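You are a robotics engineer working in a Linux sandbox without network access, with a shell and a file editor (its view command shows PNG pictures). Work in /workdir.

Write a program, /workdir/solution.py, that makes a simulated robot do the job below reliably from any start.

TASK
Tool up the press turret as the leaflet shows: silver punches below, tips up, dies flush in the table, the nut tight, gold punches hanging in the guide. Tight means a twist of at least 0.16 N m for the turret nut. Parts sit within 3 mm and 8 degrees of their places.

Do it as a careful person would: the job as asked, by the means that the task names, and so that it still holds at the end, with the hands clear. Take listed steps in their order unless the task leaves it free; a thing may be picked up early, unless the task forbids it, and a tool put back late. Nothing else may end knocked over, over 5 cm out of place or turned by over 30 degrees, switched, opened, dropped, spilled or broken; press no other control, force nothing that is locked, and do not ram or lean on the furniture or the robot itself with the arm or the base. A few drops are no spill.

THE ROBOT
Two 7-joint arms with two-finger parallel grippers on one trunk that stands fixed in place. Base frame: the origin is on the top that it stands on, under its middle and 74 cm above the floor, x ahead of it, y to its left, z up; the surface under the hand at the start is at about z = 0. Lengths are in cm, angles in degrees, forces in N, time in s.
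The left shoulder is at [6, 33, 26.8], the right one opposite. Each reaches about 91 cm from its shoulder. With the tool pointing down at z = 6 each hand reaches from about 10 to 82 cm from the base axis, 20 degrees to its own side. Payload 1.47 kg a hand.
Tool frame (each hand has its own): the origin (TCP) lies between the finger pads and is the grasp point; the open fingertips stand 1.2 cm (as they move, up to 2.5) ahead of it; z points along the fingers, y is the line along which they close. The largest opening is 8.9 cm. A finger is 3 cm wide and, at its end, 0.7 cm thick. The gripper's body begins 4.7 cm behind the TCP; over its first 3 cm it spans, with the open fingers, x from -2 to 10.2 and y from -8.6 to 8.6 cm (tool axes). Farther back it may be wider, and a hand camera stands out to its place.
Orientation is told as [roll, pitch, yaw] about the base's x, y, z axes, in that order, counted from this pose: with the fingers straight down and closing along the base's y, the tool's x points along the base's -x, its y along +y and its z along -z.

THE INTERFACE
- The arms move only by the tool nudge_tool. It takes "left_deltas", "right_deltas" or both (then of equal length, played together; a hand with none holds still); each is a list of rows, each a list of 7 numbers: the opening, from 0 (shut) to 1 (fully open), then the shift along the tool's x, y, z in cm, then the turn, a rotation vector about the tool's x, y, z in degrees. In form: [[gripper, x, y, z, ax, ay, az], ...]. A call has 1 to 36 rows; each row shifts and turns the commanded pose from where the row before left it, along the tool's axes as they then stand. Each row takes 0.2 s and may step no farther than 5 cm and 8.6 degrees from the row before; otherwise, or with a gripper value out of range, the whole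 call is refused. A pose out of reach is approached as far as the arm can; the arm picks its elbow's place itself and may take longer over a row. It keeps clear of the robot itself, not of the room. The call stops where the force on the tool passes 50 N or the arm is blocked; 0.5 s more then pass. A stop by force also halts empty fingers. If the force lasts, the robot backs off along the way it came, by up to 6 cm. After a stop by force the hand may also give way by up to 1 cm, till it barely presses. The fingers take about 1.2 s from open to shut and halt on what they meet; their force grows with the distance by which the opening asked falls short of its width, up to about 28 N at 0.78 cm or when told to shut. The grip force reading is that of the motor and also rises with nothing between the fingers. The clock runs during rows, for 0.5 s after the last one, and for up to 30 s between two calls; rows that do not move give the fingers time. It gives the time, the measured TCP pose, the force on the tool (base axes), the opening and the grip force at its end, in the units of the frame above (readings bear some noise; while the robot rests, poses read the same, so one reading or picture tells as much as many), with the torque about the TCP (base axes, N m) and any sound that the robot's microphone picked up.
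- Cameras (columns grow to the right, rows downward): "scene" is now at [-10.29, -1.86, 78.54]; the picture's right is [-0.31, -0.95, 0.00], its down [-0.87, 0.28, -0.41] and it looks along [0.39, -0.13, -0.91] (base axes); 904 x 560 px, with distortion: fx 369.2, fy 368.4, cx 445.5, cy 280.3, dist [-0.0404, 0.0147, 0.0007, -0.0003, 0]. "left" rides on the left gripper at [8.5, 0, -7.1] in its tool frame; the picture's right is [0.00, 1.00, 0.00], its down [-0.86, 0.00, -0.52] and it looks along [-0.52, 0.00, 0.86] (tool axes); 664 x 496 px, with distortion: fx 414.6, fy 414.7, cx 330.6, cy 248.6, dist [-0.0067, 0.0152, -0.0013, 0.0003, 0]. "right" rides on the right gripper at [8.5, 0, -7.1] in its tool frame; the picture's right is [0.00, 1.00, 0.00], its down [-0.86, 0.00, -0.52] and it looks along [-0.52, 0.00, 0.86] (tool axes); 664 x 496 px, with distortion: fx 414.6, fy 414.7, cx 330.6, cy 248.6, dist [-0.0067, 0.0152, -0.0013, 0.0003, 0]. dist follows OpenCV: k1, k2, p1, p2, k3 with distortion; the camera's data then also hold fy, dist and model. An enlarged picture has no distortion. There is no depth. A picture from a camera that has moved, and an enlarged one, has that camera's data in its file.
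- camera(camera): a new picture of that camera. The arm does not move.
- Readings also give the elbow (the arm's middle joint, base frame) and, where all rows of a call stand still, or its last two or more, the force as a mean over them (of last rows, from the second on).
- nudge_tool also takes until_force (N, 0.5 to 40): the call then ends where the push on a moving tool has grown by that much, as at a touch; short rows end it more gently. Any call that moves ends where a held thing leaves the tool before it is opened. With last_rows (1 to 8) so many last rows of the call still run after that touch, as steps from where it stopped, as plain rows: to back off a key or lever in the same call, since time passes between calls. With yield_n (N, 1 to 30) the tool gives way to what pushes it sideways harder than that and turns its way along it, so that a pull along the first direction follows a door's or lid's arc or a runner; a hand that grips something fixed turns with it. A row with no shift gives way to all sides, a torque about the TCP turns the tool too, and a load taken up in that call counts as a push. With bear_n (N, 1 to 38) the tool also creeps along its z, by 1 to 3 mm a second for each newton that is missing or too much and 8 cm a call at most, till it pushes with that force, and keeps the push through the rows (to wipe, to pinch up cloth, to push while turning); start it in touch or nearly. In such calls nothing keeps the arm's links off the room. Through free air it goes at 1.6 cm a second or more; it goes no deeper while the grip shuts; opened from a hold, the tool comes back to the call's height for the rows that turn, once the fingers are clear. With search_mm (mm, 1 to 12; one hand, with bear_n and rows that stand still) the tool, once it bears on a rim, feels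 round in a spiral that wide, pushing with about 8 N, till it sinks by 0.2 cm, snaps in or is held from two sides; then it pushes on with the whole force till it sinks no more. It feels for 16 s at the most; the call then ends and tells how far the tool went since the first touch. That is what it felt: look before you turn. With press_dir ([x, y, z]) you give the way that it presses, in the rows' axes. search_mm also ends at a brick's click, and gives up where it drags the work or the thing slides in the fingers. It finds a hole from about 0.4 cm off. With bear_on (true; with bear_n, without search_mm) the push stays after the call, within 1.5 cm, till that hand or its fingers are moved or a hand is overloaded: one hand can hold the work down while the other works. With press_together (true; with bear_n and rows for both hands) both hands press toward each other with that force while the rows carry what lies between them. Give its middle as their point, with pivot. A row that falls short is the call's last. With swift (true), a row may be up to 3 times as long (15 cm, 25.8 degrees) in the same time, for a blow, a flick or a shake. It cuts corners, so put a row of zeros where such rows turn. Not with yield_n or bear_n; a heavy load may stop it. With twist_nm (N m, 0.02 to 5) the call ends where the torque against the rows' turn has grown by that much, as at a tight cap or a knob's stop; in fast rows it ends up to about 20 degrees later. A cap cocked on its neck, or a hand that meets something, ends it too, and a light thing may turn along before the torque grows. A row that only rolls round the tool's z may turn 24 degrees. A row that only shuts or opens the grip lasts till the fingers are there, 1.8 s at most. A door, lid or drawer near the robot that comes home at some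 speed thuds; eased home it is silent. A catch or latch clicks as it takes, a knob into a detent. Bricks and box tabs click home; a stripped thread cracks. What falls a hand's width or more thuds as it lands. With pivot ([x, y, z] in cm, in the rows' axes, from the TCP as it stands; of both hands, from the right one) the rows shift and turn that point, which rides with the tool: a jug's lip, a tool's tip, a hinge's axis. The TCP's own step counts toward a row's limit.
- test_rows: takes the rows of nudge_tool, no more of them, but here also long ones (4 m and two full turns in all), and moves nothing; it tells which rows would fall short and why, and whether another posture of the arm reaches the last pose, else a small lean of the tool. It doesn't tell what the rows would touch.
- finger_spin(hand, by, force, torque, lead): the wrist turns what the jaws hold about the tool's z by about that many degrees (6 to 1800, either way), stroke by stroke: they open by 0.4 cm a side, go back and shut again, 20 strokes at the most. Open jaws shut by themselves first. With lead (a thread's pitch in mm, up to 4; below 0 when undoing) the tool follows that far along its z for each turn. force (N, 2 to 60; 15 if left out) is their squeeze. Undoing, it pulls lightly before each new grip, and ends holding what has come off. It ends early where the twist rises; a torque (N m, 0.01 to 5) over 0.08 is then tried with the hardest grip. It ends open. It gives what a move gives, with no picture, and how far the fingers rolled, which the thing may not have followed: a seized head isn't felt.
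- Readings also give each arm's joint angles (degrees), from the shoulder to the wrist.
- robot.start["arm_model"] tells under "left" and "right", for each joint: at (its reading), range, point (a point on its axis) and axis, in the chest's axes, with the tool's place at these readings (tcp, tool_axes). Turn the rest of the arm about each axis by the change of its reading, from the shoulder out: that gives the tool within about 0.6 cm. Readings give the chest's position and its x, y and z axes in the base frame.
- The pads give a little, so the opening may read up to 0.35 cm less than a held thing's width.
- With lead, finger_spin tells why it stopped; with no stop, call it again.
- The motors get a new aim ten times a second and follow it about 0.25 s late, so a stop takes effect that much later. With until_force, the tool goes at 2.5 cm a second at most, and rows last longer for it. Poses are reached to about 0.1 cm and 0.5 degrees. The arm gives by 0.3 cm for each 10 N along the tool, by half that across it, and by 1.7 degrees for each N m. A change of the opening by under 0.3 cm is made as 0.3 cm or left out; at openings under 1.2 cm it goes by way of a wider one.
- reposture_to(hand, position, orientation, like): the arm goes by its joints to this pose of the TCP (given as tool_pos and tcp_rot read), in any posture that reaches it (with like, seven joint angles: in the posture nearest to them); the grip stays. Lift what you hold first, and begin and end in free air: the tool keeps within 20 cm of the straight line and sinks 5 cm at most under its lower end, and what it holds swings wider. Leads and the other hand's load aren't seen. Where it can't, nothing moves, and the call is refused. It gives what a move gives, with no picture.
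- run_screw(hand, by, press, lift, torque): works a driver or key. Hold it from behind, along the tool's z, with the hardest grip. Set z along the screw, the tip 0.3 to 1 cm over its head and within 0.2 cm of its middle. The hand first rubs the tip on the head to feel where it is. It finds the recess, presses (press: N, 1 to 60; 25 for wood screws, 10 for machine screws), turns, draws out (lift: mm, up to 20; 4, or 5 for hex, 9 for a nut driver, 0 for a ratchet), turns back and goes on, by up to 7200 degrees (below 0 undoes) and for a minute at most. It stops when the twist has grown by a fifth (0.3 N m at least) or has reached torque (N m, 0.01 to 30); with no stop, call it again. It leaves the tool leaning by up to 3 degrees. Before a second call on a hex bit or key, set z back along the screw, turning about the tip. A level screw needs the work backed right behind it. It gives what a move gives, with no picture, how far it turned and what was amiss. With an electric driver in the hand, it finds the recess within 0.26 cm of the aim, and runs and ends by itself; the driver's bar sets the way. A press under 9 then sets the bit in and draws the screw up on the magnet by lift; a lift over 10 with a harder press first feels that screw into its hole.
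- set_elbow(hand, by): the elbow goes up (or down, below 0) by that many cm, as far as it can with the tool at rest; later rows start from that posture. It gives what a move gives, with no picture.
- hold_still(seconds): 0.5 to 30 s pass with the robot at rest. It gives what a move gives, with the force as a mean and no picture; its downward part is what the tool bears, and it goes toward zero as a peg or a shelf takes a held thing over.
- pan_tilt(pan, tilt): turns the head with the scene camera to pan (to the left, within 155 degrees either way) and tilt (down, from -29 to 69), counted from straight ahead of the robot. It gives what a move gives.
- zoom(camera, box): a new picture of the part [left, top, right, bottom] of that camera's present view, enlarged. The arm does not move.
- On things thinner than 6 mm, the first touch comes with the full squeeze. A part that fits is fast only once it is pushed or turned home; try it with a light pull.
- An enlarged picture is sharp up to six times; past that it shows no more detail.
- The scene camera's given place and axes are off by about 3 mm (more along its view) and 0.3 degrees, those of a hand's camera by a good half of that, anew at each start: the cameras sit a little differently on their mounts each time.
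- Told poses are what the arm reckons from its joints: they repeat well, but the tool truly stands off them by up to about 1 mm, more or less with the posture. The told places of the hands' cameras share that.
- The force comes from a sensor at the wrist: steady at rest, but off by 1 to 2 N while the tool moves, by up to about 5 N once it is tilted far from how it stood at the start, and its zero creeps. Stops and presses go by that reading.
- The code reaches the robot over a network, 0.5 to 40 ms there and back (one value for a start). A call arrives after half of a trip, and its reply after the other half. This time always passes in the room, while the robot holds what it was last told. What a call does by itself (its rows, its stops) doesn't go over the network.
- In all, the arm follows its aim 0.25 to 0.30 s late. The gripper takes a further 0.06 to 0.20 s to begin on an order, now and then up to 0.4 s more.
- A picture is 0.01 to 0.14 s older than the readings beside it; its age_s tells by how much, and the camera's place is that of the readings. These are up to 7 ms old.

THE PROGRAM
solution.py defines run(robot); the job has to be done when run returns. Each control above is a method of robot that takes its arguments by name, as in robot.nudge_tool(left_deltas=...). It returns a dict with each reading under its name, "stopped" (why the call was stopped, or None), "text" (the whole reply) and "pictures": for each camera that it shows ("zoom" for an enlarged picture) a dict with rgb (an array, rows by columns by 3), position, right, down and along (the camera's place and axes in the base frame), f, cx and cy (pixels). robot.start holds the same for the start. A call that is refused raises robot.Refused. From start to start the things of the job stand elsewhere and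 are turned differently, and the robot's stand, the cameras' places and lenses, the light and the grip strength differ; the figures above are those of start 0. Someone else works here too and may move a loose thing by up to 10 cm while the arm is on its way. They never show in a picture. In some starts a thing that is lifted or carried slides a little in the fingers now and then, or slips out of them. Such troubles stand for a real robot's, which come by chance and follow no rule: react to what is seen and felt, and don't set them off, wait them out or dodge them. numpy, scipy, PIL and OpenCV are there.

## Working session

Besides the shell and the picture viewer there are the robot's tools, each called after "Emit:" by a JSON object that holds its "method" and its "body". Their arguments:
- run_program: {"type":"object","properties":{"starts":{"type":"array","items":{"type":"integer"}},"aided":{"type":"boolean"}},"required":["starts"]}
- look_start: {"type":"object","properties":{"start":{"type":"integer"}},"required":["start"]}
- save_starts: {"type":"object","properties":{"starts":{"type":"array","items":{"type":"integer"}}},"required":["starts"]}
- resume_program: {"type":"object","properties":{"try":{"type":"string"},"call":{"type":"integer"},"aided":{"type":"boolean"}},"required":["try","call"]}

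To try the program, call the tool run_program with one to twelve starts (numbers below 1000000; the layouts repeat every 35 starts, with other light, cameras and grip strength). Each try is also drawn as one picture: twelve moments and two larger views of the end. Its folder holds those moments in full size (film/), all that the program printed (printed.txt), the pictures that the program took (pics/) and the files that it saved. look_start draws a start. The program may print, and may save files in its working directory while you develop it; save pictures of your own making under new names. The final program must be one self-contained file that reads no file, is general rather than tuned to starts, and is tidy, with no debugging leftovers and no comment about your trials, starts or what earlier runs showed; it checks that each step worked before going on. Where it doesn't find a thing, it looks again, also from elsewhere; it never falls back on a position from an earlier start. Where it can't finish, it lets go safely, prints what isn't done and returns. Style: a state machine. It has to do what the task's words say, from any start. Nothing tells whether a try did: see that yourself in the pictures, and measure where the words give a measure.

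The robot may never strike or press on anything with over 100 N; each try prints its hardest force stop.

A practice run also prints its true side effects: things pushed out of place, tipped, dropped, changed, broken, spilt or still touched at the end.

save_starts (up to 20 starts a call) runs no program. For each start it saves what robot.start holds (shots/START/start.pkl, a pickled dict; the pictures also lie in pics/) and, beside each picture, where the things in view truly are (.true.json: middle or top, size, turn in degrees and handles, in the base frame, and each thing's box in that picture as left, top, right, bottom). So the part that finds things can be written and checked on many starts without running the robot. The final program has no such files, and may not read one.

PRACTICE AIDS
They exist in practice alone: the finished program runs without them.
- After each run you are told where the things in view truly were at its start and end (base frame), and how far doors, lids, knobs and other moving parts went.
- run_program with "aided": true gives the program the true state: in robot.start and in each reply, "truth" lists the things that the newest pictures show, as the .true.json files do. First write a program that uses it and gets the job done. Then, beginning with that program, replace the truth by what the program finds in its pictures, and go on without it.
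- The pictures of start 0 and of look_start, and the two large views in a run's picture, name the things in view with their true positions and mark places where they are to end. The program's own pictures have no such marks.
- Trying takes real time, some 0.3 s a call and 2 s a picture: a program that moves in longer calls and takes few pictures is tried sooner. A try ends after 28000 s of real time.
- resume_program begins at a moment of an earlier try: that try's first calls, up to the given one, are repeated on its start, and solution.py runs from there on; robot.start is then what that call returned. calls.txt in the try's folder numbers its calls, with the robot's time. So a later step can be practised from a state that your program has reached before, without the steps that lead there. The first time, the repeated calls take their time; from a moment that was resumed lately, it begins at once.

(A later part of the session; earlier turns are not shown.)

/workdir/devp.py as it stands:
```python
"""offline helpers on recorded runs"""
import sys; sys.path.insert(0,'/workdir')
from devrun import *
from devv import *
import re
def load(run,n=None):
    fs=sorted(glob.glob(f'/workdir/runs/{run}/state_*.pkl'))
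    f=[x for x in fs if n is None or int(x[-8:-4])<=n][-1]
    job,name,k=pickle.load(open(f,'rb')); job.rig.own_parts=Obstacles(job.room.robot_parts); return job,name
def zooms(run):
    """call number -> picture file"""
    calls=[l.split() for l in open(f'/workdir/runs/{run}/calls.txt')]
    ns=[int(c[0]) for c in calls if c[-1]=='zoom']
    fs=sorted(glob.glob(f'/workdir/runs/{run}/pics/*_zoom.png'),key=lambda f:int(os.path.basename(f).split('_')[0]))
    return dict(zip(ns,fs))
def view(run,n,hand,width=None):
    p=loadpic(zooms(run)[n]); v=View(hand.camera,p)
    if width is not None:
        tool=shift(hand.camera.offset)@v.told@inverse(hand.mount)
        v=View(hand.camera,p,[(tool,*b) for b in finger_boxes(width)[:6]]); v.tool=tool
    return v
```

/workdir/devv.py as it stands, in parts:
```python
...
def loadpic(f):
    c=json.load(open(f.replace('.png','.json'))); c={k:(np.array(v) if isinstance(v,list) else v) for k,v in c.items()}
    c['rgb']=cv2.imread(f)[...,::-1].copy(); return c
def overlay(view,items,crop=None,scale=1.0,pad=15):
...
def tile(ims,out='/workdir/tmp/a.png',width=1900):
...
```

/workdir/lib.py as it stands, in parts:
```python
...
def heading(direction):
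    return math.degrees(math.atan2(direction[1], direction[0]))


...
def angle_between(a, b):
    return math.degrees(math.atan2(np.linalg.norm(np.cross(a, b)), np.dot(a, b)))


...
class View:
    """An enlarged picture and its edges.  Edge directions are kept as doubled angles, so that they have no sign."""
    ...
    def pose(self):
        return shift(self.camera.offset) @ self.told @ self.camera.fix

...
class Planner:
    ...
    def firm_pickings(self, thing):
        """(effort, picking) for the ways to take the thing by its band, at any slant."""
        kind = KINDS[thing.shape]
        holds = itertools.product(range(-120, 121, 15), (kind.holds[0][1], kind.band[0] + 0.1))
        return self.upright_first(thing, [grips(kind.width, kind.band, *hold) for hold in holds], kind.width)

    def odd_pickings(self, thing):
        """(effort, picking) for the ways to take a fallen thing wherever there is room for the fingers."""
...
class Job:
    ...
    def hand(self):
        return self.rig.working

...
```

```bash
cd /workdir && sed -n '140,330p' runs/023_start59/log.txt | grep -v -E '^      (fit|settle|grip)' | grep -v -E '^     (die|upper|lower|nut|punch).* lean 0$' | cut -c1-170 | head -120
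```

```text
== [164] t=315 real=1421 choose  left
     plan lower punch [24.05 -3.02  4.27] left yaw -137 lean 25 3.4 None
== [164] t=315 real=1421 approach  left
== [166] t=323 real=1428 sight  left
== [167] t=323 real=1429 take  left
      feel [169] at [24.7  -2.38  6.43] err [-0.07 -0.11  0.02] F [0.8 0.3 0.3] T [-0.03  0.1  -0.02] w 3.35 
== [172] t=331 real=1439 carry lower punch left
== [174] t=335 real=1443 line_up lower punch left
      TRUTH [175] lower punch [27.6, -10.1, 9.8] tilt 1 yaw -121.0
== [175] t=335 real=1444 insert lower punch left
      feel [179] at [28.36 -9.14  8.19] err [-0.   -0.02  0.14] F [ 0.8  0.2 -0.3] T [-0.02  0.08 -0.03] w 1.4 
== [179] t=344 real=1461 release lower punch left
== [181] t=347 real=1468 check  left
      TRUTH [182] lower punch [27.6, -10.0, 5.8] tilt 0 yaw -118.0
== [182] t=347 real=1469 choose  left
choose: there is no room to take a lower punch
== [182] t=347 real=1471 recover  left
== [183] t=351 real=1474 search  left
      examine [43.71 18.68  1.55] -> ('die', array([43.76, 18.68,  1.45]), 46)
      examine [47.5   4.99  1.04] -> ('lower punch', array([47.72,  4.96,  0.73]), 93)
     punch guide [ 35.   -48.03   2.54] lean 7
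     die [ 39.57 -11.16   1.72] lean 1
     upper punch [ 24.66 -30.33   4.28] lean 1
     die [43.76 18.68  1.45] lean 46
     lower punch [47.72  4.96  0.73] lean 93
== [237] t=443 real=1612 choose  left
choose: there is no room to take a lower punch
== [237] t=443 real=1614 recover  left
== [238] t=448 real=1618 search  left
   [263] test: left hand would fall short: row 8 (row 8: the arm would meet the other arm; short by 0.6 cm and 1.0 degrees; no clear posture reaches the last pose from he
      examine [43.7  18.67  1.57] -> ('die', array([43.74, 18.67,  1.46]), 46)
      examine [-2.32 32.85  1.01] -> None
      examine [47.81  5.04  0.79] -> ('lower punch', array([47.73,  5.03,  0.67]), 93)
     punch guide [ 34.98 -48.03   2.58] lean 8
     upper punch [ 26.3  -22.44   4.28] lean 2
     upper punch [ 24.69 -30.31   4.29] lean 1
     die [ 39.6  -11.18   1.58] lean 1
     upper punch [ 27.5  -35.33   4.26] lean 1
     nut [ 37.35 -16.73   1.69] lean 1
     die [43.74 18.67  1.46] lean 46
     lower punch [47.73  5.03  0.67] lean 93
== [293] t=545 real=1778 choose  left
choose: there is no room to take a lower punch
== [293] t=545 real=1780 recover  left
== [294] t=557 real=1789 search  left
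      examine [ 24.67 -30.27   4.11] -> ('upper punch', array([ 24.6 , -30.29,   4.22]), 1)
      examine [ 25.14 -35.58   1.62] -> None
      examine [46.08 -2.07  0.87] -> None
      examine [ 16.31 -26.73   1.95] -> None
      examine [ 16.75 -11.05   1.38] -> ('die', array([ 18.53, -11.63,   2.06]), 67)
      examine [ 45.98 -54.6    3.53] -> None
      examine [25.27  3.39  1.19] -> None
      examine [43.61  6.14  0.76] -> ('lower punch', array([46.  ,  5.54,  1.5 ]), 110)
     punch guide [ 34.99 -47.96   2.67] lean 8
     upper punch [ 27.64 -35.25   4.12] lean 1
     nut [ 37.35 -16.7    1.73] lean 1
     upper punch [36.53  0.17  4.26] lean 1
     die [ 39.52 -11.23   1.75] lean 1
     die [19.58  4.89  1.47] lean 2
     upper punch [ 26.27 -22.48   4.29] lean 1
     upper punch [ 24.6  -30.29   4.22] lean 1
     die [ 18.53 -11.63   2.06] lean 67
     lower punch [46.    5.54  1.5 ] lean 110
== [395] t=788 real=2105 choose  right
     plan lower punch [46.    5.54  1.5 ] right yaw 171 lean 10 3.9 [94]
== [395] t=788 real=2107 approach  right
== [397] t=800 real=2115 sight  right
      examine [46.    5.54  1.5 ] -> ('lower punch', array([47.7 ,  4.89,  0.77]), 94)
== [408] t=820 real=2135 choose  right
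     plan lower punch [47.7   4.89  0.77] right yaw 173 lean 26 3.9 [94]
== [408] t=820 real=2137 approach  right
== [410] t=826 real=2142 sight  right
== [411] t=826 real=2143 take  right
      feel [413] at [43.98  5.35  3.17] err [-0.08  0.02  0.07] F [ 0.4 -0.7 -0.6] T [0.12 0.   0.09] w 3.83 
== [416] t=835 real=2151 set_aside lower punch right
      TRUTH [417] lower punch [47.5, 4.8, 2.3] tilt 94 yaw -96.0
   [421] nudge_tool: ["stopped in row 20 (right hand): the force on the tool changed by as much as was asked; the commanded pose now lies on the row's line, as far along 
      feel [421] at [24.74 13.97  3.82] err [ 0.08 -0.    0.6 ] F [-0.2 -0.9 -0.3] T [ 0.16 -0.07 -0.03] w 1.84 stopped in row 20 (right hand): the force on the tool chan
      TRUTH [427] lower punch [21.4, 13.9, 1.6] tilt 94 yaw 91.0
      examine [21.12 13.99  1.59] -> ('lower punch', array([21.49, 13.93,  1.54]), 94)
== [433] t=874 real=2206 choose  right
     plan lower punch [21.49 13.93  1.54] left yaw -180 lean 62 3.4 None
== [433] t=874 real=2207 approach  right
== [437] t=891 real=2222 sight  left
== [438] t=891 real=2223 take  left
      feel [440] at [20.28 13.88  3.57] err [ 0.05 -0.08  0.1 ] F [-0.1  0.9  0.3] T [-0.08  0.03 -0.13] w 3.35 
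== [443] t=900 real=2236 carry lower punch left
== [445] t=906 real=2245 line_up lower punch left
      TRUTH [446] lower punch [28.9, -14.2, 10.0] tilt 0 yaw 66.0
== [446] t=906 real=2246 insert lower punch left
      feel [450] at [ 31.15 -14.38   7.98] err [-0.05 -0.04  0.04] F [ 1.1  1.3 -0.7] T [-0.12  0.08  0.06] w 1.35 
== [450] t=913 real=2259 release lower punch left
== [452] t=917 real=2267 check  left
      TRUTH [453] lower punch [29.0, -14.2, 5.8] tilt 0 yaw 63.0
== [453] t=917 real=2268 choose  left
     plan die table [ 37.02 -32.27   4.48] left yaw -92 lean 9 5.3 None
== [453] t=917 real=2269 approach  left
== [455] t=922 real=2273 sight  left
== [456] t=922 real=2274 take  left
      feel [458] at [ 37.02 -31.78   8.82] err [-0.03  0.04 -0.08] F [0.7 1.1 0. ] T [-0.19  0.09 -0.04] w 5.29 
== [460] t=930 real=2285 carry die table left
== [462] t=935 real=2291 line_up die table left
      TRUTH [463] die table [25.5, -13.1, 24.5] tilt 0 yaw -162.0
== [463] t=935 real=2293 insert die table left
      feel [467] at [ 26.05 -12.88  16.07] err [0.03 0.   0.07] F [ 1.1  1.1 -5.6] T [-0.16  0.09  0.  ] w 3.27 
      feel [468] at [ 26.06 -12.89  15.24] err [ 0.04 -0.01  0.04] F [ 0.8  1.2 -5.5] T [-0.18  0.07  0.01] w 3.27 
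== [468] t=948 real=2319 release die table left
== [470] t=952 real=2324 check  left
```

```bash
cd /workdir && cat src/p4_arm.py | sed -n '1,100p' && cat > t36.py <<'E'
from devp import *
for n in (182,237,293,408):
    job,name=load('023_start59',n); P=job.planner; room=job.room
    th=[t for t in room.loose if t.shape is LOWER]
    if not th: print(n,name,'none'); continue
    th=th[0]
    print(n,name,'leaflet',room.leaflet.pose[:3,3],heading(room.leaflet.pose[:3,0]),'thing',th.middle,'dir',heading(th.pose[:3,2]),'heaps',len(room.heaps),[len(h.barred) for h in job.rig.hands])
    f=P.firm_pickings(th); o=P.odd_pickings(th)
    print('  firm',[(round(e,1),p.hand.side,round(angle_between(p.tool[:3,2],-Z))) for e,p in f[:6]],'odd',[(round(e,1),p.hand.side,round(angle_between(p.tool[:3,2],-Z))) for e,p in o[:6]])
E
python3 t36.py
```

```text
# ---------------------------------------------------------------------------------------------------------------------
# The arm and the gripper
# ---------------------------------------------------------------------------------------------------------------------

FULL_OPENING = 8.9


def fingertip(opening):
    """How far the fingertips stand ahead of the TCP: the fingers swing on links."""
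    return 2.52 - 5.5 + math.sqrt(5.5 ** 2 - ((opening - 1.9) / 2) ** 2)


def finger_boxes(opening):
    tip, inner = fingertip(opening), opening / 2
    boxes = []
    for half_x, y0, y1, back, front in ((1.5, 0, 0.75, 5.0, 0), (1.05, 0.75, 1.4, 4.3, 1.15), (1.45, 0, 1.8, 6.5, 4.1),
                                        (0.7, 1.8, 3.0, 6.5, 5.0), (0.7, 1.0, 5.1, 9.5, 6.3)):
        boxes.append((np.array([-half_x, inner + y0, tip - back]), np.array([half_x, inner + y1, tip - front])))
        boxes.append((np.array([-half_x, -inner - y1, tip - back]), np.array([half_x, -inner - y0, tip - front])))
    return boxes


BODY_BOXES = [((-2.1, -5.1, -7.6), (2.4, 5.1, -4.7)), ((-3.0, -5.1, -11.0), (3.0, 5.1, -7.6)),
              ((-3.8, -5.1, -18.0), (3.8, 5.3, -11.0)), ((-6.0, -3.0, -12.5), (-3.0, 3.0, -8.1)),
              ((3.0, -0.8, -12.5), (8.0, 0.8, -8.8)), ((7.4, -1.8, -10.4), (10.3, 1.8, -6.4))]
CORNER_SIGNS = np.array(list(itertools.product((-1, 1), repeat=3)))
LINK_RADIUS = 6.0
WRIST = 22.0                                            # from the TCP back to the wrist


@functools.lru_cache(maxsize=64)
def hand_boxes(opening):
    """The middles, half sizes and corners of boxes that cover the gripper, in the tool's frame."""
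    low, high = np.array(finger_boxes(opening) + BODY_BOXES, np.float32).transpose(1, 0, 2)
    middles, halves = (low + high) / 2, (high - low) / 2
    return middles, halves, (middles[:, None] + halves[:, None] * CORNER_SIGNS).reshape(-1, 3)


class Arm:
    """The kinematics of one arm."""

    def __init__(self, model, chest):
        self.zero, self.limits = np.array(model["at"]), np.array(model["range"])
        self.points, self.axes = place(chest, model["point"]), np.array(model["axis"]) @ chest[:3, :3].T
        self.tool = shift(model["tcp"])
        self.tool[:3, :3] = Rotation.from_matrix(np.array(model["tool_axes"]).T).as_matrix()
        self.tool = chest @ self.tool
        self.shoulder = self.points[0]

    def forward(self, joints):
        """The tool's pose, and a point and the axis of each joint."""
        pose, points, axes = np.eye(4), np.empty((7, 3)), np.empty((7, 3))
        for k, degrees in enumerate(joints - self.zero):
            points[k], axes[k] = place(pose, self.points[k]), pose[:3, :3] @ self.axes[k]
            link = turn(self.axes[k], degrees)
            link[:3, 3] = self.points[k] - link[:3, :3] @ self.points[k]
            pose = pose @ link
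        return pose @ self.tool, points, axes

    def solve(self, goal, joints, rounds=25):
        """The joint angles nearest to the given ones that put the tool at the goal, or None."""
        for _ in range(rounds):
            pose, points, axes = self.forward(joints)
            error = np.r_[goal[:3, 3] - pose[:3, 3], 25 * cv2.Rodrigues(goal[:3, :3] @ pose[:3, :3].T)[0].ravel()]
            if np.abs(error).max() < 0.15:
                return joints
            jacobian = np.c_[np.cross(axes, pose[:3, 3] - points), 25 * axes].T
            step = np.degrees(jacobian.T @ np.linalg.solve(jacobian @ jacobian.T + 4 * np.eye(6), error))
            joints = np.clip(joints + step / max(1, np.abs(step).max() / 25), *self.limits.T)
        return None

    def posture(self, goal):
        """The elbow-up posture for the goal, or None where it is out of reach."""
        bearing = heading(goal[:3, 3] - WRIST * goal[:3, 2] - self.shoulder)
        joints = np.array([bearing * np.sign(self.axes[0, 2]), 0, 0, 100, 0, 80, 0.0])
        pose, _, axes = self.forward(joints)
        spin = np.dot(turn_of(aligned(goal, pose[:3, 2]) @ inverse(pose)), axes[6])
        for last in (spin, spin - math.copysign(360, spin)):
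            joints[6] = np.clip(last, *self.limits[6])
            solved = self.solve(goal, joints)
            if solved is not None or abs(spin) < 130:
                return solved
        return None

    def strain(self, joints):
        """Zero for an easy posture; 1 and more close to a joint's limit, at full stretch or with a straight wrist."""
        room = np.minimum(joints - self.limits[:, 0], self.limits[:, 1] - joints)
        room[3] = min(room[3] + 4, joints[3] - 26)
        room[4] = min(room[4], 100 - abs(joints[4]))
        room[5] = min(room[5], joints[5] - 4)
        return float(np.sum(np.maximum(0, (26 - room) / 18) ** 2))

    def balls(self, joints):
        """The middles of balls, of LINK_RADIUS, that cover the wrist and the forearm."""
        pose, points, _ = self.forward(joints)
        heel = pose[:3, 3] - 23 * pose[:3, 2]
        return np.array([pose[:3, 3] - 19 * pose[:3, 2], heel, (heel + points[4]) / 2,
                         *(points[4] + t * (points[3] - points[4]) for t in (0, 0.2, 0.4, 0.7, 1))])


182 recover leaflet [ 47.36 -17.8    0.  ] 1.1081588329039596 thing [47.68  4.88  0.7 ] dir -6.740482459355452 heaps 52 [0, 0]
  firm [] odd []
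237 recover leaflet [ 47.35 -17.78  -0.01] 1.1380522661807357 thing [47.72  4.96  0.73] dir -9.42029252628628 heaps 51 [0, 0]
  firm [] odd []
293 recover leaflet [ 47.33 -17.79  -0.03] 1.130695293364809 thing [47.73  5.03  0.67] dir -10.669866727729268 heaps 50 [0, 0]
  firm [] odd []
408 approach leaflet [ 47.29 -17.79  -0.04] 1.1109883684014545 thing [47.7   4.89  0.77] dir -6.741002715731249 heaps 43 [0, 0]
  firm [] odd [(np.float64(5.7), 'right', 26), (np.float64(5.7), 'right', 26), (np.float64(7.9), 'left', 26), (np.float64(7.9), 'left', 26)]
```

```bash
cd /workdir && cat devv.py | head -40; python3 - <<'E'
from devp import *
job,name=load('023_start59',182); room=job.room
z=zooms('023_start59'); print(sorted(z)[:60])
import json
for s in (24,28,12,0,13):
    f=glob.glob(f'/workdir/shots/{s}/pics/*scene.true.json')
    if f:
        t=json.load(open(f[0])); t=t if isinstance(t,list) else t.get('things',t)
        print(s,[x for x in t if 'leaflet' in x['name']])
E
```

```text
import json,cv2,numpy as np,glob
def loadpic(f):
    c=json.load(open(f.replace('.png','.json'))); c={k:(np.array(v) if isinstance(v,list) else v) for k,v in c.items()}
    c['rgb']=cv2.imread(f)[...,::-1].copy(); return c
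def overlay(view,items,crop=None,scale=1.0,pad=15):
    im=cv2.resize(view.rgb,None,fx=scale,fy=scale,interpolation=cv2.INTER_CUBIC); allp=[]
    for it in items:
        shape,pose=it[:2]
        pts,uv,depth,n=view.drawn(shape,pose,shape.spacing); sh=view.shows(uv,depth)
        if sh.sum()<2: continue
        uv=uv[sh];n=n[sh]; off,sure=view.nearest_edges(uv,n,max(1,0.02*view.f/np.median(depth)))
        allp.append(uv)
        for p,s in zip(uv,sure):
            col=it[2] if len(it)>2 else ((0,255,0) if s>.4 else (255,0,0))
            cv2.circle(im,tuple(np.round(((p+.5)*scale-.5)*16).astype(int)),12,col,-1,cv2.LINE_AA,4)
    if crop and allp:
        a=np.vstack(allp)*scale; lo=np.maximum(a.min(0)-pad,0).astype(int); hi=(a.max(0)+pad).astype(int); im=im[lo[1]:hi[1],lo[0]:hi[0]]
    return im
def tile(ims,out='/workdir/tmp/a.png',width=1900):
    rows=[[]];w=0
    for i in ims:
        if w+i.shape[1]>width and rows[-1]: rows.append([]);w=0
        rows[-1].append(i);w+=i.shape[1]+3
    R=[]
    for r in rows:
        h=max(i.shape[0] for i in r); R.append(np.hstack([np.pad(i,((0,h-i.shape[0]+3),(0,3),(0,0))) for i in r]))
    W=max(r.shape[1] for r in R); cv2.imwrite(out,np.vstack([np.pad(r,((0,0),(0,W-r.shape[1]),(0,0))) for r in R])[...,::-1])
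[6, 7, 10, 13, 16, 19, 22, 25, 30, 33, 36, 39, 42, 45, 48, 49, 50, 51, 54, 55, 56, 57, 60, 61, 62, 63, 66, 67, 68, 69, 72, 73, 74, 75, 82, 83, 84, 85, 88, 91, 94, 97, 100, 103, 108, 116, 123, 129, 137, 144, 150, 157, 164, 167, 175, 182, 186, 187, 188, 189]
24 []
28 [{'name': 'turret leaflet', 'centre': [58.5, 17.0, 13.3], 'size': [42.0, 19.3, 26.5], 'yaw': -90.0, 'tilt': 0, 'foot_top_z': [0.0, 26.5], 'box': [370, 100, 550, 248]}]
12 [{'name': 'turret leaflet', 'centre': [58.5, -13.0, 13.3], 'size': [42.0, 19.3, 26.5], 'yaw': -90.0, 'tilt': 0, 'foot_top_z': [0.0, 26.5], 'box': [270, 68, 483, 247]}]
0 []
13 []
```

```bash
cd /workdir && python3 - <<'E'
from devp import *
job,name=load('023_start59',182); room=job.room
z=zooms('023_start59')
ims=[]
v=View(job.rig.scene,loadpic(z[6])); ims.append(overlay(v,[(LEAFLET,room.leaflet.pose)]))
for n in (82,88,91,94,97,100):
    p=loadpic(z[n]); 
    v=View(job.rig.hands[0].camera,p)
    ims.append(overlay(v,[(LEAFLET,room.leaflet.pose)]))
tile(ims[:6],width=2100)
E
```

```text
(no output)
```

View /workdir/tmp/a.png

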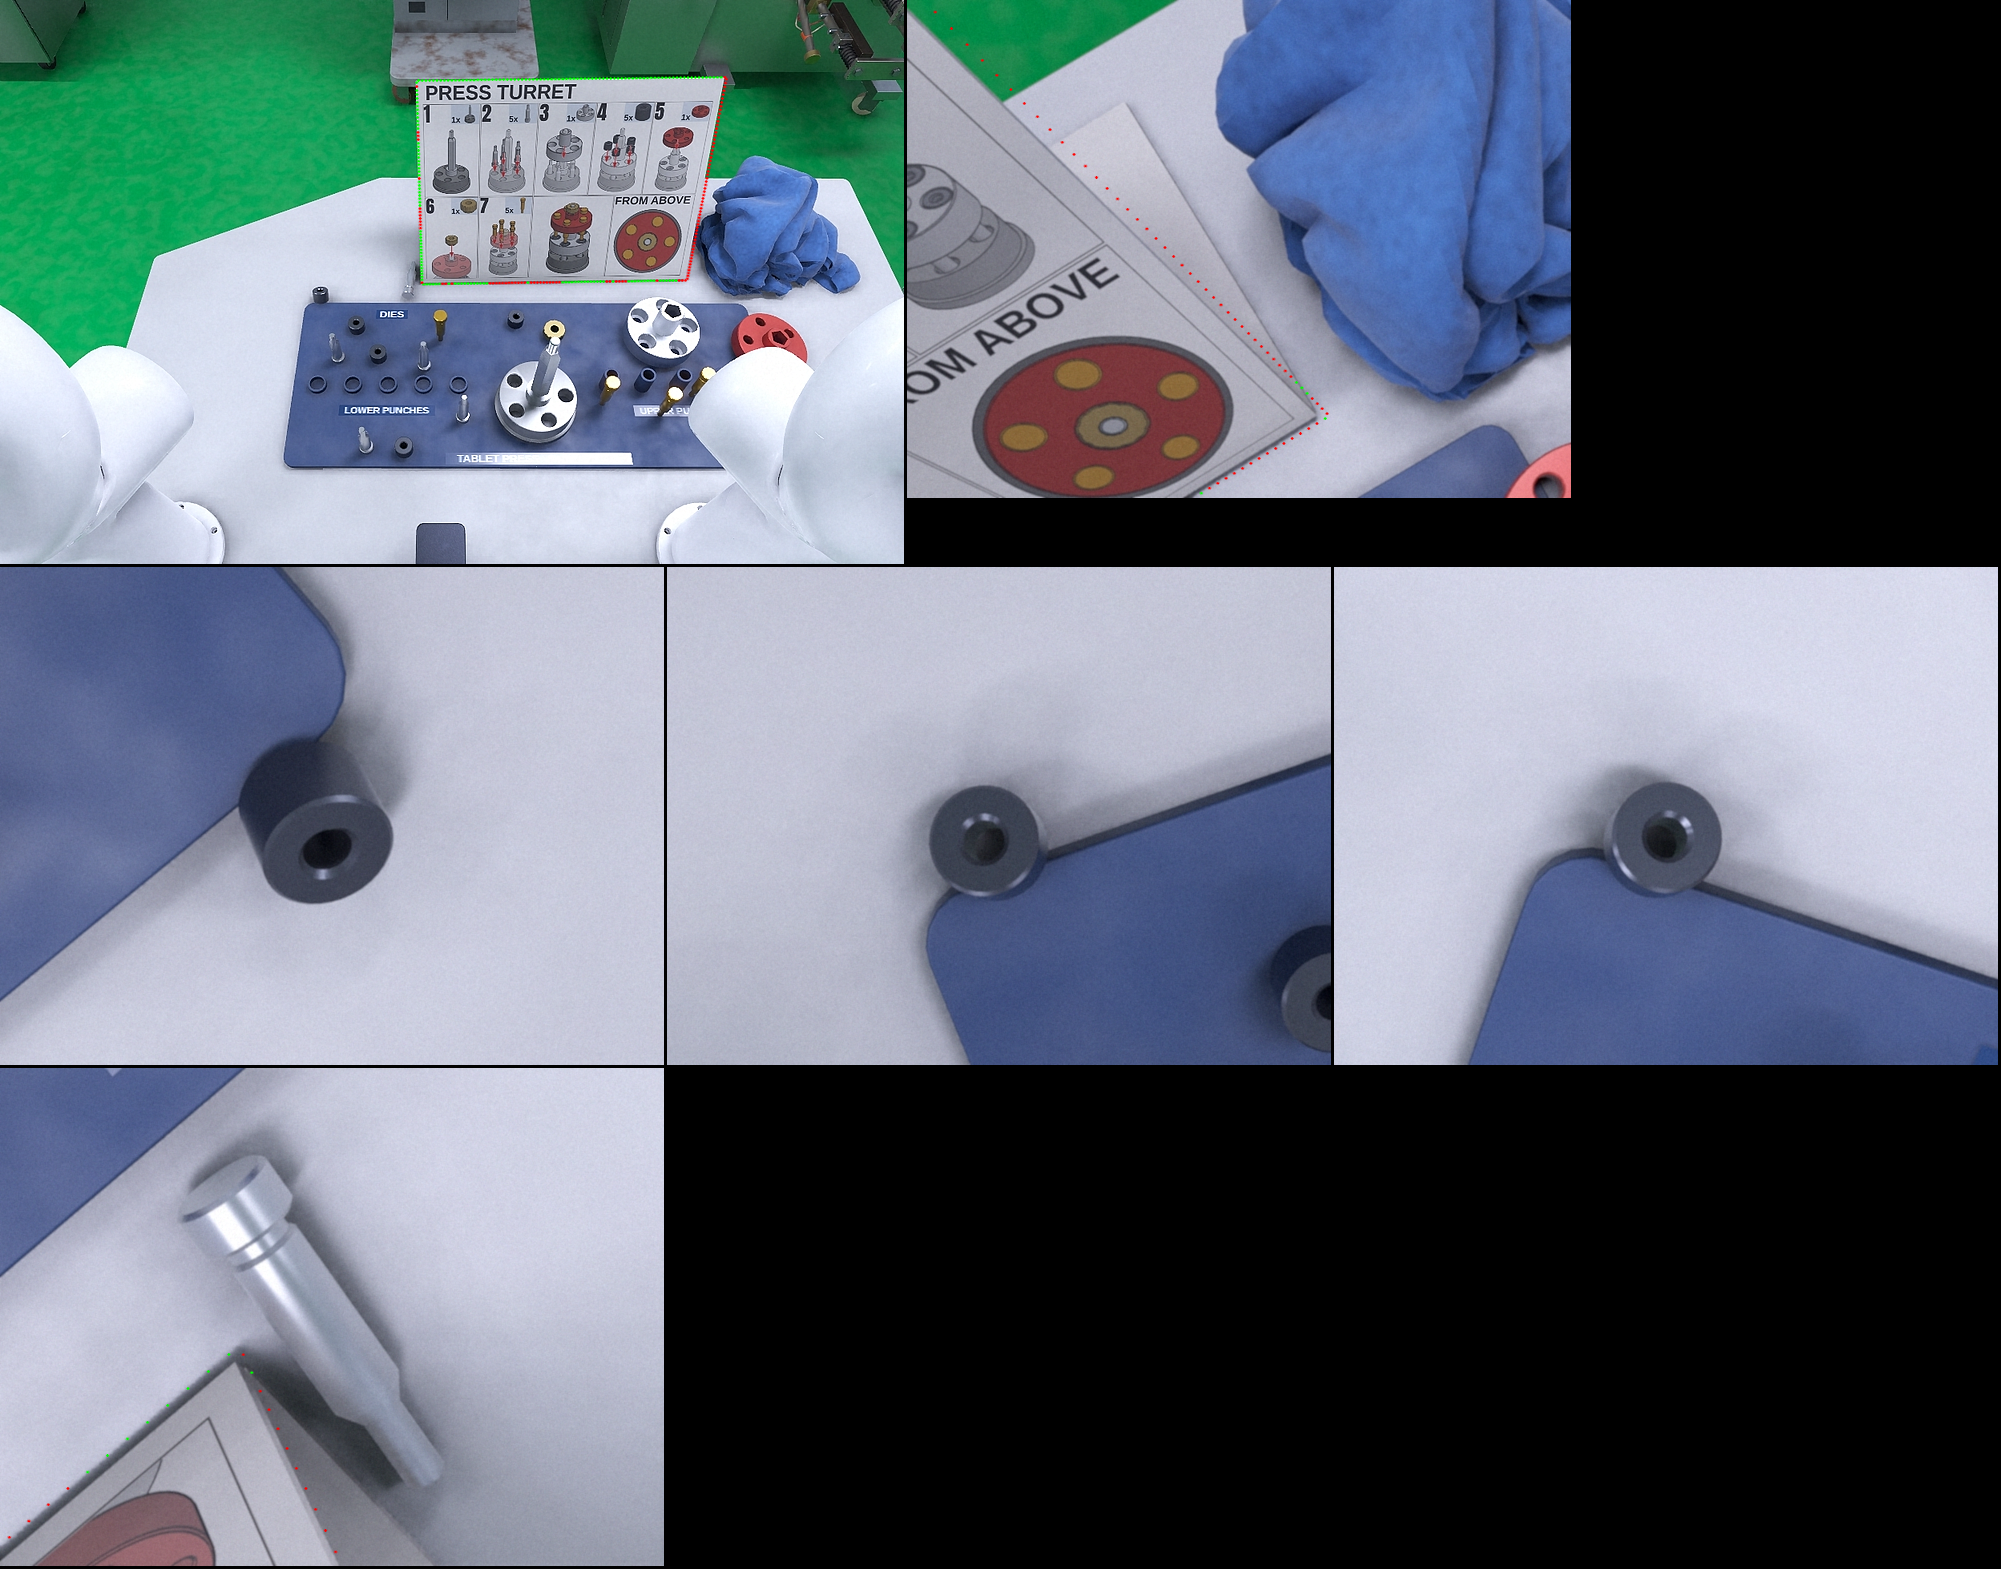

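```bash
cd /workdir && sed -n '452,600p' runs/023_start59/log.txt | grep -v -E '^      (settle)' | grep -v -E '^     (die|upper|lower|nut|punch).* lean [012]$' | grep -v -E 'fit (part_near|survey)' | cut -c1-175 | head -100
```

```text
      fit best_fit die: [27.91 -9.89  9.08] lean 0.1 yaw -122.7 score 0.10/0.17 moved [0.   0.   0.02] [-0.06  0.04 -0.  ]
      fit best_fit die: [27.9  -9.89  8.22] lean 0.1 yaw -122.7 score 0.28/0.08 moved [-0.   -0.   -0.34] [ 0.08 -0.03  0.  ]
== [546] t=1074 real=2509 choose  left
     plan die [ 18.53 -11.63   2.06] left yaw 0 lean 7 4.4 [0, 12.5, 25]
== [546] t=1074 real=2511 approach  left
== [549] t=1086 real=2520 sight  left
      fit best_fit die: [ 19.08 -12.23   1.72] lean 67.8 yaw 180.0 score 0.10/0.04 moved [ 0.02 -0.01  0.01] [ 0.07 -0.8   0.16]
      fit best_fit die: [ 19.08 -11.67   1.71] lean 66.6 yaw -180.0 score 0.11/0.17 moved [ 0.02  0.01 -0.01] [0.04 0.47 0.1 ]
      examine [ 18.53 -11.63   2.06] -> None
sight: the die is no longer where it was
== [560] t=1100 real=2538 recover  left
== [561] t=1104 real=2540 search  left
   [586] test: left hand would fall short: row 10, 11, 12, 13, 14, 15, 16, 17, 18, 19 (row 10: joint 1 at its end (1 is at the shoulder); short by 0.7 cm and 2.0 degrees; anot
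   [587] test: left hand would fall short: row 11, 12, 13, 14 (row 11: joint 1 at its end (1 is at the shoulder); short by 0.7 cm and 1.0 degrees; another posture of the arm r
      examine [ 37.35 -16.66   1.63] -> ('nut', array([ 37.35, -16.65,   1.61]), 0)
      examine [ 35.   -48.03   2.6 ] -> ('punch guide', array([ 35.01, -48.01,   2.47]), 7)
      examine [ 43.99 -46.26   1.02] -> None
      examine [25.05  1.97  2.11] -> None
      examine [18.42 -4.21  1.19] -> ('die', array([18.49, -6.24,  1.95]), 72)
     punch guide [ 35.01 -48.01   2.47] lean 7
     die [18.49 -6.24  1.95] lean 72
== [646] t=1258 real=2723 choose  right
     plan die [18.49 -6.24  1.95] left yaw 0 lean 3 4.4 [0, 12.5, 25]
== [646] t=1258 real=2725 approach  right
== [651] t=1280 real=2741 sight  left
      fit best_fit die: [19.21 -6.55  1.67] lean 73.3 yaw 179.9 score 0.11/0.17 moved [ 0.04 -0.02 -0.  ] [ 0.16 -1.02  0.47]
      fit best_fit die: [18.94 -6.22  1.68] lean 73.0 yaw 179.9 score 0.11/0.06 moved [ 0.01  0.01 -0.  ] [-0.04 -0.7  -0.15]
      examine [18.49 -6.24  1.95] -> None
sight: the die is no longer where it was
== [662] t=1295 real=2760 recover  left
== [663] t=1299 real=2763 search  left
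      examine [ 24.8  -30.33   4.22] -> ('upper punch', array([ 24.6 , -30.29,   4.21]), 1)
      examine [16.73 -5.92  1.5 ] -> None
      examine [ 16.71 -24.28   1.63] -> None
      examine [ 18.46 -22.41   1.5 ] -> ('die', array([ 18.45, -21.72,   1.84]), 73)
     punch guide [ 34.86 -48.28   2.18] lean 7
     die [ 18.45 -21.72   1.84] lean 73
== [725] t=1393 real=2875 choose  right
     plan die [ 18.45 -21.72   1.84] left yaw 0 lean 17 4.4 [0, 12.5, 25]
== [725] t=1393 real=2878 approach  right
== [730] t=1415 real=2895 sight  left
      fit best_fit die: [ 19.32 -21.22   1.59] lean 71.5 yaw 180.0 score 0.17/0.19 moved [ 0.01 -0.04  0.01] [-0.04  1.05 -0.11]
      fit best_fit die: [ 18.66 -21.42   1.57] lean 71.7 yaw 180.0 score 0.12/0.11 moved [-0.05 -0.01 -0.01] [-0.16  0.89 -0.48]
      examine [ 18.45 -21.72   1.84] -> ('die', array([ 18.49, -19.7 ,   1.96]), 73)
== [741] t=1436 real=2916 choose  right
     plan die [ 18.49 -19.7    1.96] left yaw 0 lean 2 4.4 [0, 12.5, 25]
== [741] t=1436 real=2917 approach  right
== [746] t=1456 real=2932 sight  left
      fit best_fit die: [ 19.19 -20.06   1.69] lean 74.1 yaw 179.9 score 0.16/0.41 moved [ 0.02 -0.01 -0.01] [ 0.02 -1.39  0.03]
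      fit best_fit die: [ 18.91 -20.05   1.71] lean 72.9 yaw 179.9 score 0.17/0.25 moved [ 0.05 -0.    0.01] [-0.03 -0.18 -0.09]
== [747] t=1456 real=2933 take  left
      feel [749] at [ 17.05 -19.72   4.27] err [-0.02 -0.02 -0.05] F [ 0.2  1.4 -0.2] T [-0.22  0.04 -0.01] w 4.35 
      grip [750] at [ 17.06 -19.72   4.28] err  F [ 0.2  1.4 -0.2] T [-0.23  0.04  0.  ] w 0.0 
      grip [751] at [ 17.05 -19.72   4.28] err  F [ 0.3  1.4 -0.1] T [-0.23  0.04  0.  ] w 4.32 
take: the fingers missed the die
== [751] t=1463 real=2939 recover  left
== [752] t=1466 real=2942 search  left
      examine [ 27.65 -35.16   4.31] -> ('upper punch', array([ 27.6 , -35.28,   4.25]), 1)
      examine [ 24.78 -30.27   4.16] -> ('upper punch', array([ 24.62, -30.27,   4.23]), 1)
      examine [ 26.34 -22.42   4.18] -> ('upper punch', array([ 26.23, -22.43,   4.16]), 0)
      examine [18.02 -8.76  1.49] -> None
      examine [18.39 -3.19  1.6 ] -> ('die', array([18.42, -3.78,  1.91]), 73)
     punch guide [ 35.02 -48.     2.64] lean 8
     die [18.42 -3.78  1.91] lean 73
== [841] t=1629 real=3117 choose  right
     plan die [18.42 -3.78  1.91] right yaw -180 lean 2 4.4 [0, 12.5, 25]
== [841] t=1629 real=3118 approach  right
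== [843] t=1635 real=3123 sight  right
      fit best_fit die: [19.32 -3.96  1.67] lean 72.5 yaw 180.0 score 0.19/0.08 moved [ 0.04 -0.    0.02] [-0.13  0.2  -0.4 ]
      fit best_fit die: [19.3  -3.68  1.64] lean 73.1 yaw 179.9 score 0.20/0.05 moved [ 0.02 -0.02 -0.01] [ 0.2  -0.43  0.63]
      examine [18.42 -3.78  1.91] -> ('die', array([18.46, -6.21,  2.02]), 73)
== [854] t=1654 real=3143 choose  right
     plan die [18.46 -6.21  2.02] left yaw 0 lean 2 4.4 [0, 12.5, 25]
== [854] t=1654 real=3145 approach  right
== [859] t=1674 real=3159 sight  left
      fit best_fit die: [18.91 -6.58  1.74] lean 72.8 yaw 180.0 score 0.14/0.14 moved [ 0.   -0.01 -0.  ] [ 0.02 -0.22  0.05]
      fit best_fit die: [18.9  -6.21  1.75] lean 73.2 yaw 179.9 score 0.11/0.07 moved [0. 0. 0.] [ 0.02 -0.66  0.04]
== [860] t=1674 real=3160 take  left
      feel [862] at [17.11 -6.19  4.34] err [ 0.05  0.03 -0.04] F [ 0.2  1.6 -0.3] T [-0.26  0.02  0.  ] w 4.4 
      grip [863] at [17.11 -6.19  4.35] err  F [ 0.1  1.6 -0.3] T [-0.25  0.01  0.  ] w 0.0 
      grip [864] at [17.11 -6.19  4.35] err  F [ 0.1  1.5 -0.4] T [-0.24  0.02  0.  ] w 4.4 
take: the fingers missed the die
== [864] t=1682 real=3166 recover  left
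== [865] t=1684 real=3168 search  left
      examine [ 24.8  -30.23   4.07] -> ('upper punch', array([ 24.61, -30.25,   4.22]), 1)
      examine [16.74 -2.76  1.26] -> None
      examine [ 18.37 -14.89   1.99] -> None
      examine [16.74 -7.1   1.  ] -> None
      examine [16.72 -4.88  1.15] -> None
      examine [ 7.82 25.71  1.28] -> None
      examine [43.72 18.65  1.64] -> ('die', array([43.7 , 18.73,  1.59]), 51)
     punch guide [ 35.04 -47.95   2.68] lean 7
     die [43.7  18.73  1.59] lean 51
== [958] t=1856 real=3357 choose  right
     plan die [43.7  18.73  1.59] left yaw 0 lean 45 4.4 None
== [958] t=1856 real=3357 approach  right
== [963] t=1875 real=3371 sight  left
      fit best_fit die: [43.05 18.69  1.04] lean 50.9 yaw -0.0 score 0.76/0.80 moved [-0.01  0.02  0.02] [ 0.17 -0.19 -0.21]
      fit best_fit die: [43.02 18.93  1.04] lean 50.7 yaw -0.0 score 0.19/0.11 moved [ 0.01 -0.04  0.02] [ 0.48 -0.33 -0.59]
== [964] t=1875 real=3372 take  left
```

```bash
cd /workdir && sed -n '625,690p' runs/023_start40/log.txt | grep -v -E '^     (die|upper|lower|nut|punch).* lean [012]$' | cut -c1-165 | head -50
```

```text
      fit best_fit upper punch: [ 29.05 -14.32  10.05] lean 0.2 yaw 162.9 score 0.73/0.00 moved [ 0.01  0.01 -0.26] [-0.07  0.15  0.  ]
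      fit best_fit upper punch: [ 29.04 -14.34  12.58] lean 0.1 yaw 162.9 score 0.20/0.00 moved [-0.   -0.01 -0.03] [ 0.12 -0.04 -0.  ]
== [527] t=1156 real=2771 choose  left
     plan upper punch [ 20.97 -44.96   4.19] left yaw -127 lean 30 3.9 None
== [527] t=1156 real=2771 inspect  left
      fit best_fit upper punch: [ 21.8  -14.21   9.98] lean 0.1 yaw -159.2 score 0.31/0.00 moved [ 0.01  0.   -0.02] [-0.01  0.14 -0.  ]
      fit best_fit upper punch: [ 21.79 -14.2    9.99] lean 0.2 yaw -159.2 score 0.32/0.00 moved [ 0.01  0.01 -0.31] [-0.14  0.12 -0.  ]
      fit best_fit upper punch: [ 21.79 -14.22  10.36] lean 0.2 yaw -159.2 score 0.21/0.00 moved [ 0.01 -0.01 -0.24] [ 0.13  0.09 -0.  ]
      fit best_fit upper punch: [ 21.8  -14.23  10.79] lean 0.2 yaw -159.2 score 0.13/0.00 moved [ 0.01 -0.02 -0.11] [ 0.19  0.05 -0.  ]
      fit best_fit upper punch: [ 23.19 -10.04   9.96] lean 0.3 yaw -54.6 score 0.38/0.00 moved [ 0.02  0.   -0.04] [-0.05  0.27 -0.  ]
      fit best_fit upper punch: [ 23.2  -10.04  10.01] lean 0.3 yaw -54.6 score 0.41/0.00 moved [ 0.03  0.01 -0.29] [-0.12  0.32 -0.  ]
      fit best_fit upper punch: [ 23.19 -10.04  10.66] lean 0.2 yaw -54.6 score 0.17/0.00 moved [0.02 0.01 0.06] [-0.03  0.19 -0.  ]
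      fit best_fit upper punch: [ 23.2  -10.04  10.84] lean 0.4 yaw -54.6 score 0.21/0.00 moved [ 0.04  0.01 -0.06] [-0.16  0.35  0.  ]
      fit best_fit upper punch: [ 25.34 -16.81   9.98] lean 0.2 yaw -92.3 score 0.31/0.00 moved [ 0.02 -0.   -0.02] [0.06 0.19 0.  ]
      fit best_fit upper punch: [ 25.34 -16.81  10.02] lean 0.2 yaw -92.3 score 0.32/0.00 moved [ 0.02 -0.01 -0.28] [0.08 0.24 0.  ]
      fit best_fit upper punch: [ 25.32 -16.83  10.31] lean 0.2 yaw -92.3 score 0.23/0.00 moved [ 0.   -0.02 -0.29] [ 0.21  0.01 -0.  ]
      fit best_fit upper punch: [ 25.33 -16.83  10.68] lean 0.2 yaw -92.3 score 0.16/0.00 moved [ 0.01 -0.02 -0.22] [ 0.22  0.06 -0.  ]
      fit best_fit upper punch: [ 27.59 -10.08  10.  ] lean 0.5 yaw 50.3 score 0.27/0.00 moved [ 0.04 -0.01  0.  ] [0.14 0.43 0.  ]
      fit best_fit upper punch: [ 27.58 -10.07  10.02] lean 0.3 yaw 50.3 score 0.25/0.00 moved [ 0.03  0.   -0.28] [-0.06  0.33 -0.  ]
      fit best_fit upper punch: [ 27.62 -10.05  10.42] lean 0.9 yaw 50.3 score 0.26/0.00 moved [ 0.07  0.03 -0.18] [-0.3  0.8 -0. ]
      fit best_fit upper punch: [ 27.58 -10.06  10.8 ] lean 0.3 yaw 50.3 score 0.11/0.00 moved [ 0.03  0.01 -0.1 ] [-0.06  0.29 -0.  ]
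inspect: an upper punch is not home
== [537] t=1172 real=2787 recover  left
== [538] t=1173 real=2788 search  left
      fit survey leaflet: [ 48.87 -14.28  -0.  ] lean 0.0 yaw 0.6 score 0.94/0.59 moved [-0.08 -0.1  -0.02] [0.   0.   0.27]
      examine [ 19.68 -10.95   4.33] -> None
      fit best_fit upper punch: [ 27.61 -10.1    9.97] lean 0.6 yaw 125.7 score 0.40/0.00 moved [ 0.06 -0.03 -0.03] [ 0.28  0.58 -0.  ]
      fit best_fit upper punch: [ 27.61 -10.1   10.03] lean 0.6 yaw 125.7 score 0.31/0.00 moved [ 0.05 -0.02 -0.27] [0.24 0.55 0.  ]
      fit best_fit upper punch: [ 27.63 -10.07  10.34] lean 0.7 yaw 125.7 score 0.25/0.00 moved [ 0.07  0.   -0.26] [-0.07  0.74 -0.  ]
      fit best_fit upper punch: [ 27.61 -10.1   10.76] lean 0.6 yaw 125.7 score 0.16/0.00 moved [ 0.06 -0.02 -0.14] [0.23 0.59 0.  ]

== [592] t=1254 real=2891 choose  left
     plan upper punch [ 20.97 -44.96   4.19] left yaw -127 lean 30 3.9 None
== [592] t=1254 real=2891 inspect  left
      fit best_fit upper punch: [ 21.8  -14.2    9.95] lean 0.1 yaw -159.2 score 0.36/0.00 moved [ 0.01  0.   -0.05] [-0.05  0.13 -0.  ]
      fit best_fit upper punch: [ 21.8  -14.2    9.97] lean 0.2 yaw -159.2 score 0.36/0.00 moved [ 0.01  0.01 -0.33] [-0.09  0.16 -0.  ]
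      fit best_fit upper punch: [ 21.79 -14.22  10.41] lean 0.2 yaw -159.2 score 0.20/0.00 moved [ 0.   -0.01 -0.19] [ 0.17  0.06 -0.  ]
      fit best_fit upper punch: [ 21.79 -14.22  10.76] lean 0.2 yaw -159.2 score 0.14/0.00 moved [ 0.   -0.01 -0.14] [ 0.19 -0.01 -0.  ]
      fit best_fit upper punch: [ 23.2  -10.05   9.94] lean 0.3 yaw -54.6 score 0.42/0.00 moved [ 0.03 -0.01 -0.06] [ 0.04  0.31 -0.  ]
      fit best_fit upper punch: [ 23.2  -10.05   9.98] lean 0.4 yaw -54.6 score 0.43/0.00 moved [ 0.03 -0.   -0.32] [0.   0.35 0.  ]
      fit best_fit upper punch: [ 23.19 -10.05  10.67] lean 0.2 yaw -54.6 score 0.20/0.00 moved [ 0.02 -0.01  0.07] [ 0.07  0.19 -0.  ]
      fit best_fit upper punch: [ 23.21 -10.05  10.86] lean 0.4 yaw -54.6 score 0.18/0.00 moved [ 0.04  0.   -0.04] [-0.07  0.41  0.  ]
      fit best_fit upper punch: [ 25.35 -16.82   9.97] lean 0.4 yaw -92.3 score 0.44/0.00 moved [ 0.03 -0.02 -0.03] [0.18 0.33 0.  ]
      fit best_fit upper punch: [ 25.35 -16.83   9.99] lean 0.4 yaw -92.3 score 0.46/0.00 moved [ 0.03 -0.02 -0.31] [0.19 0.33 0.  ]
      fit best_fit upper punch: [ 25.32 -16.85  10.37] lean 0.4 yaw -92.3 score 0.22/0.00 moved [-0.   -0.04 -0.23] [ 0.37 -0.02 -0.  ]
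      fit best_fit upper punch: [ 25.32 -16.81  10.64] lean 0.2 yaw -92.3 score 0.15/0.00 moved [ 0.   -0.01 -0.26] [0.15 0.04 0.  ]
      fit best_fit upper punch: [ 28.91 -14.27   9.99] lean 0.4 yaw 162.9 score 0.55/0.00 moved [ 0.03 -0.02 -0.01] [0.23 0.27 0.  ]
      fit best_fit upper punch: [ 28.91 -14.27  10.  ] lean 0.4 yaw 162.9 score 0.55/0.00 moved [ 0.03 -0.02 -0.3 ] [0.23 0.27 0.  ]
      fit best_fit upper punch: [ 28.92 -14.24  10.3 ] lean 0.5 yaw 162.9 score 0.23/0.00 moved [ 0.04  0.01 -0.3 ] [-0.1   0.46 -0.  ]
      fit best_fit upper punch: [ 28.92 -14.24  10.6 ] lean 0.4 yaw 162.9 score 0.17/0.00 moved [ 0.04  0.01 -0.3 ] [-0.13  0.37 -0.  ]
```

```bash
cd /workdir && sed -n '838,935p' runs/023_start59/log.txt | grep -v -E '^     (die|upper|lower|nut|punch).* lean [012]$' | grep -v 'best_fit' | cut -c1-185 | head -75
```

```text
== [1137] t=2323 real=4097 choose  right
     plan upper punch [ 27.69 -35.25   4.14] left yaw 176 lean 1 3.9 None
== [1137] t=2323 real=4097 approach  right
   [1140] test: left hand would fall short: row 27 (row 27: the arm is stretched; short by 0.5 cm and 1.0 degrees; another posture of the arm reaches the last pose)
== [1144] t=2336 real=4106 sight  right
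== [1145] t=2336 real=4107 take  right
      feel [1147] at [ 27.57 -35.25   8.97] err [-0.01  0.   -0.  ] F [-0.4 -1.8 -0.1] T [ 0.3  -0.03  0.06] w 3.89 
      settle [1147] at [ 27.57 -35.25   8.97] err [-0.01  0.   -0.  ] F [-0.4 -1.8 -0.1] T [ 0.3  -0.03  0.06] w 3.89 
      grip [1148] at [ 27.55 -35.24   8.97] err  F [-0.3 -1.9  0. ] T [ 0.3  -0.03  0.06] w 1.89 
== [1149] t=2343 real=4116 carry upper punch right
== [1151] t=2350 real=4122 line_up upper punch right
      TRUTH [1152] upper punch [29.4, -14.2, 20.8] tilt 1 yaw 98.0
      fit in_fingers upper punch: [ 29.41 -14.18  17.46] lean 0.7 yaw -16.4 score 0.58/0.65 moved [ 0.14 -0.09  0.07] [-0.48  0.45 -0.  ]
== [1152] t=2350 real=4123 carry upper punch right
== [1154] t=2358 real=4131 line_up upper punch right
      TRUTH [1155] upper punch [29.6, -14.3, 20.8] tilt 2 yaw -82.0
      fit in_fingers upper punch: [ 29.41 -14.24  17.2 ] lean 0.6 yaw 164.2 score 0.50/0.42 moved [ 0.14 -0.02 -0.07] [ 0.21  0.57 -0.  ]
== [1155] t=2358 real=4132 carry upper punch right
== [1157] t=2366 real=4139 line_up upper punch right
      fit in_fingers upper punch: [ 29.27 -14.11  17.49] lean 0.8 yaw -16.0 score 0.48/0.52 moved [ 0.17 -0.04  0.09] [0.11 0.58 0.  ]
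== [1158] t=2366 real=4140 carry upper punch right
== [1160] t=2374 real=4147 line_up upper punch right
      TRUTH [1161] upper punch [29.6, -14.3, 21.0] tilt 2 yaw -82.0
      fit in_fingers upper punch: [ 29.39 -14.13  17.41] lean 0.5 yaw 164.1 score 0.50/0.35 moved [ 0.14 -0.02 -0.09] [0.08 0.7  0.  ]
== [1161] t=2374 real=4149 carry upper punch right
== [1163] t=2381 real=4156 line_up upper punch right
      fit in_fingers upper punch: [ 29.37 -14.21  17.49] lean 0.5 yaw -16.4 score 0.53/0.59 moved [ 0.16 -0.01  0.08] [-0.1   0.47  0.  ]
== [1164] t=2381 real=4157 carry upper punch right
== [1166] t=2389 real=4164 line_up upper punch right
line_up: the upper punch does not go in
== [1166] t=2389 real=4164 recover upper punch right
      grip [1167] at [ 29.49 -14.05  25.56] err  F [-0.4 -1.8 -0.6] T [ 0.3  -0.03  0.08] w 1.89 
      feel [1168] at [ 29.5  -14.08  26.07] err [ 0.01 -0.03  0.01] F [-0.4 -1.7 -0.8] T [ 0.28 -0.04  0.07] w 1.89 
      grip [1169] at [ 29.49 -14.09  26.04] err  F [-0.4 -1.7 -0.7] T [ 0.28 -0.04  0.06] w 1.89 
== [1169] t=2392 real=4167 set_aside upper punch right
      TRUTH [1170] upper punch [29.5, -14.2, 21.3] tilt 2 yaw -82.0
      fit in_fingers upper punch: [ 29.33 -14.06  17.71] lean 0.7 yaw 164.2 score 0.47/0.42 moved [ 0.12  0.03 -0.08] [-0.12  0.59 -0.  ]
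   [1173] nudge_tool: ["stopped in row 20 (right hand): the force on the tool changed by as much as was asked; the commanded pose now lies on the row's line, as far along as the tool go
      feel [1173] at [39.25  8.05  9.  ] err [0.08 0.08 0.63] F [-0.5 -1.8 -0.4] T [ 0.3  -0.05  0.06] w 1.89 stopped in row 20 (right hand): the force on the tool changed by as much as
      grip [1174] at [39.24  8.04  8.98] err  F [-0.5 -1.9  0.1] T [ 0.29 -0.05  0.07] w 2.67 
      TRUTH [1179] upper punch [39.1, 7.9, 4.2] tilt 0 yaw -37.0
      examine [39.15  7.99  4.2 ] -> ('upper punch', array([39.17,  7.86,  4.27]), 1)
== [1185] t=2422 real=4203 choose  right
     plan upper punch [39.17  7.86  4.27] right yaw -153 lean 1 3.9 None
== [1185] t=2422 real=4203 approach  right
== [1187] t=2427 real=4206 sight  right
== [1188] t=2427 real=4207 take  right
      feel [1190] at [39.18  7.94  8.99] err [-0.01  0.04  0.02] F [-0.5 -1.6  0.5] T [ 0.27 -0.06  0.06] w 3.92 
      settle [1190] at [39.18  7.94  8.99] err [-0.01  0.04  0.02] F [-0.5 -1.6  0.5] T [ 0.27 -0.06  0.06] w 3.92 
      grip [1191] at [39.18  7.92  8.99] err  F [-0.5 -1.7  0.2] T [ 0.3  -0.07  0.06] w 1.89 
== [1192] t=2434 real=4216 carry upper punch right
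== [1194] t=2438 real=4219 line_up upper punch right
      TRUTH [1195] upper punch [29.2, -14.1, 20.9] tilt 1 yaw -79.0
      fit in_fingers upper punch: [ 29.27 -14.06  17.5 ] lean 0.7 yaw 164.0 score 0.59/0.64 moved [0.04 0.08 0.05] [ 0.75 -0.27 -0.  ]
```

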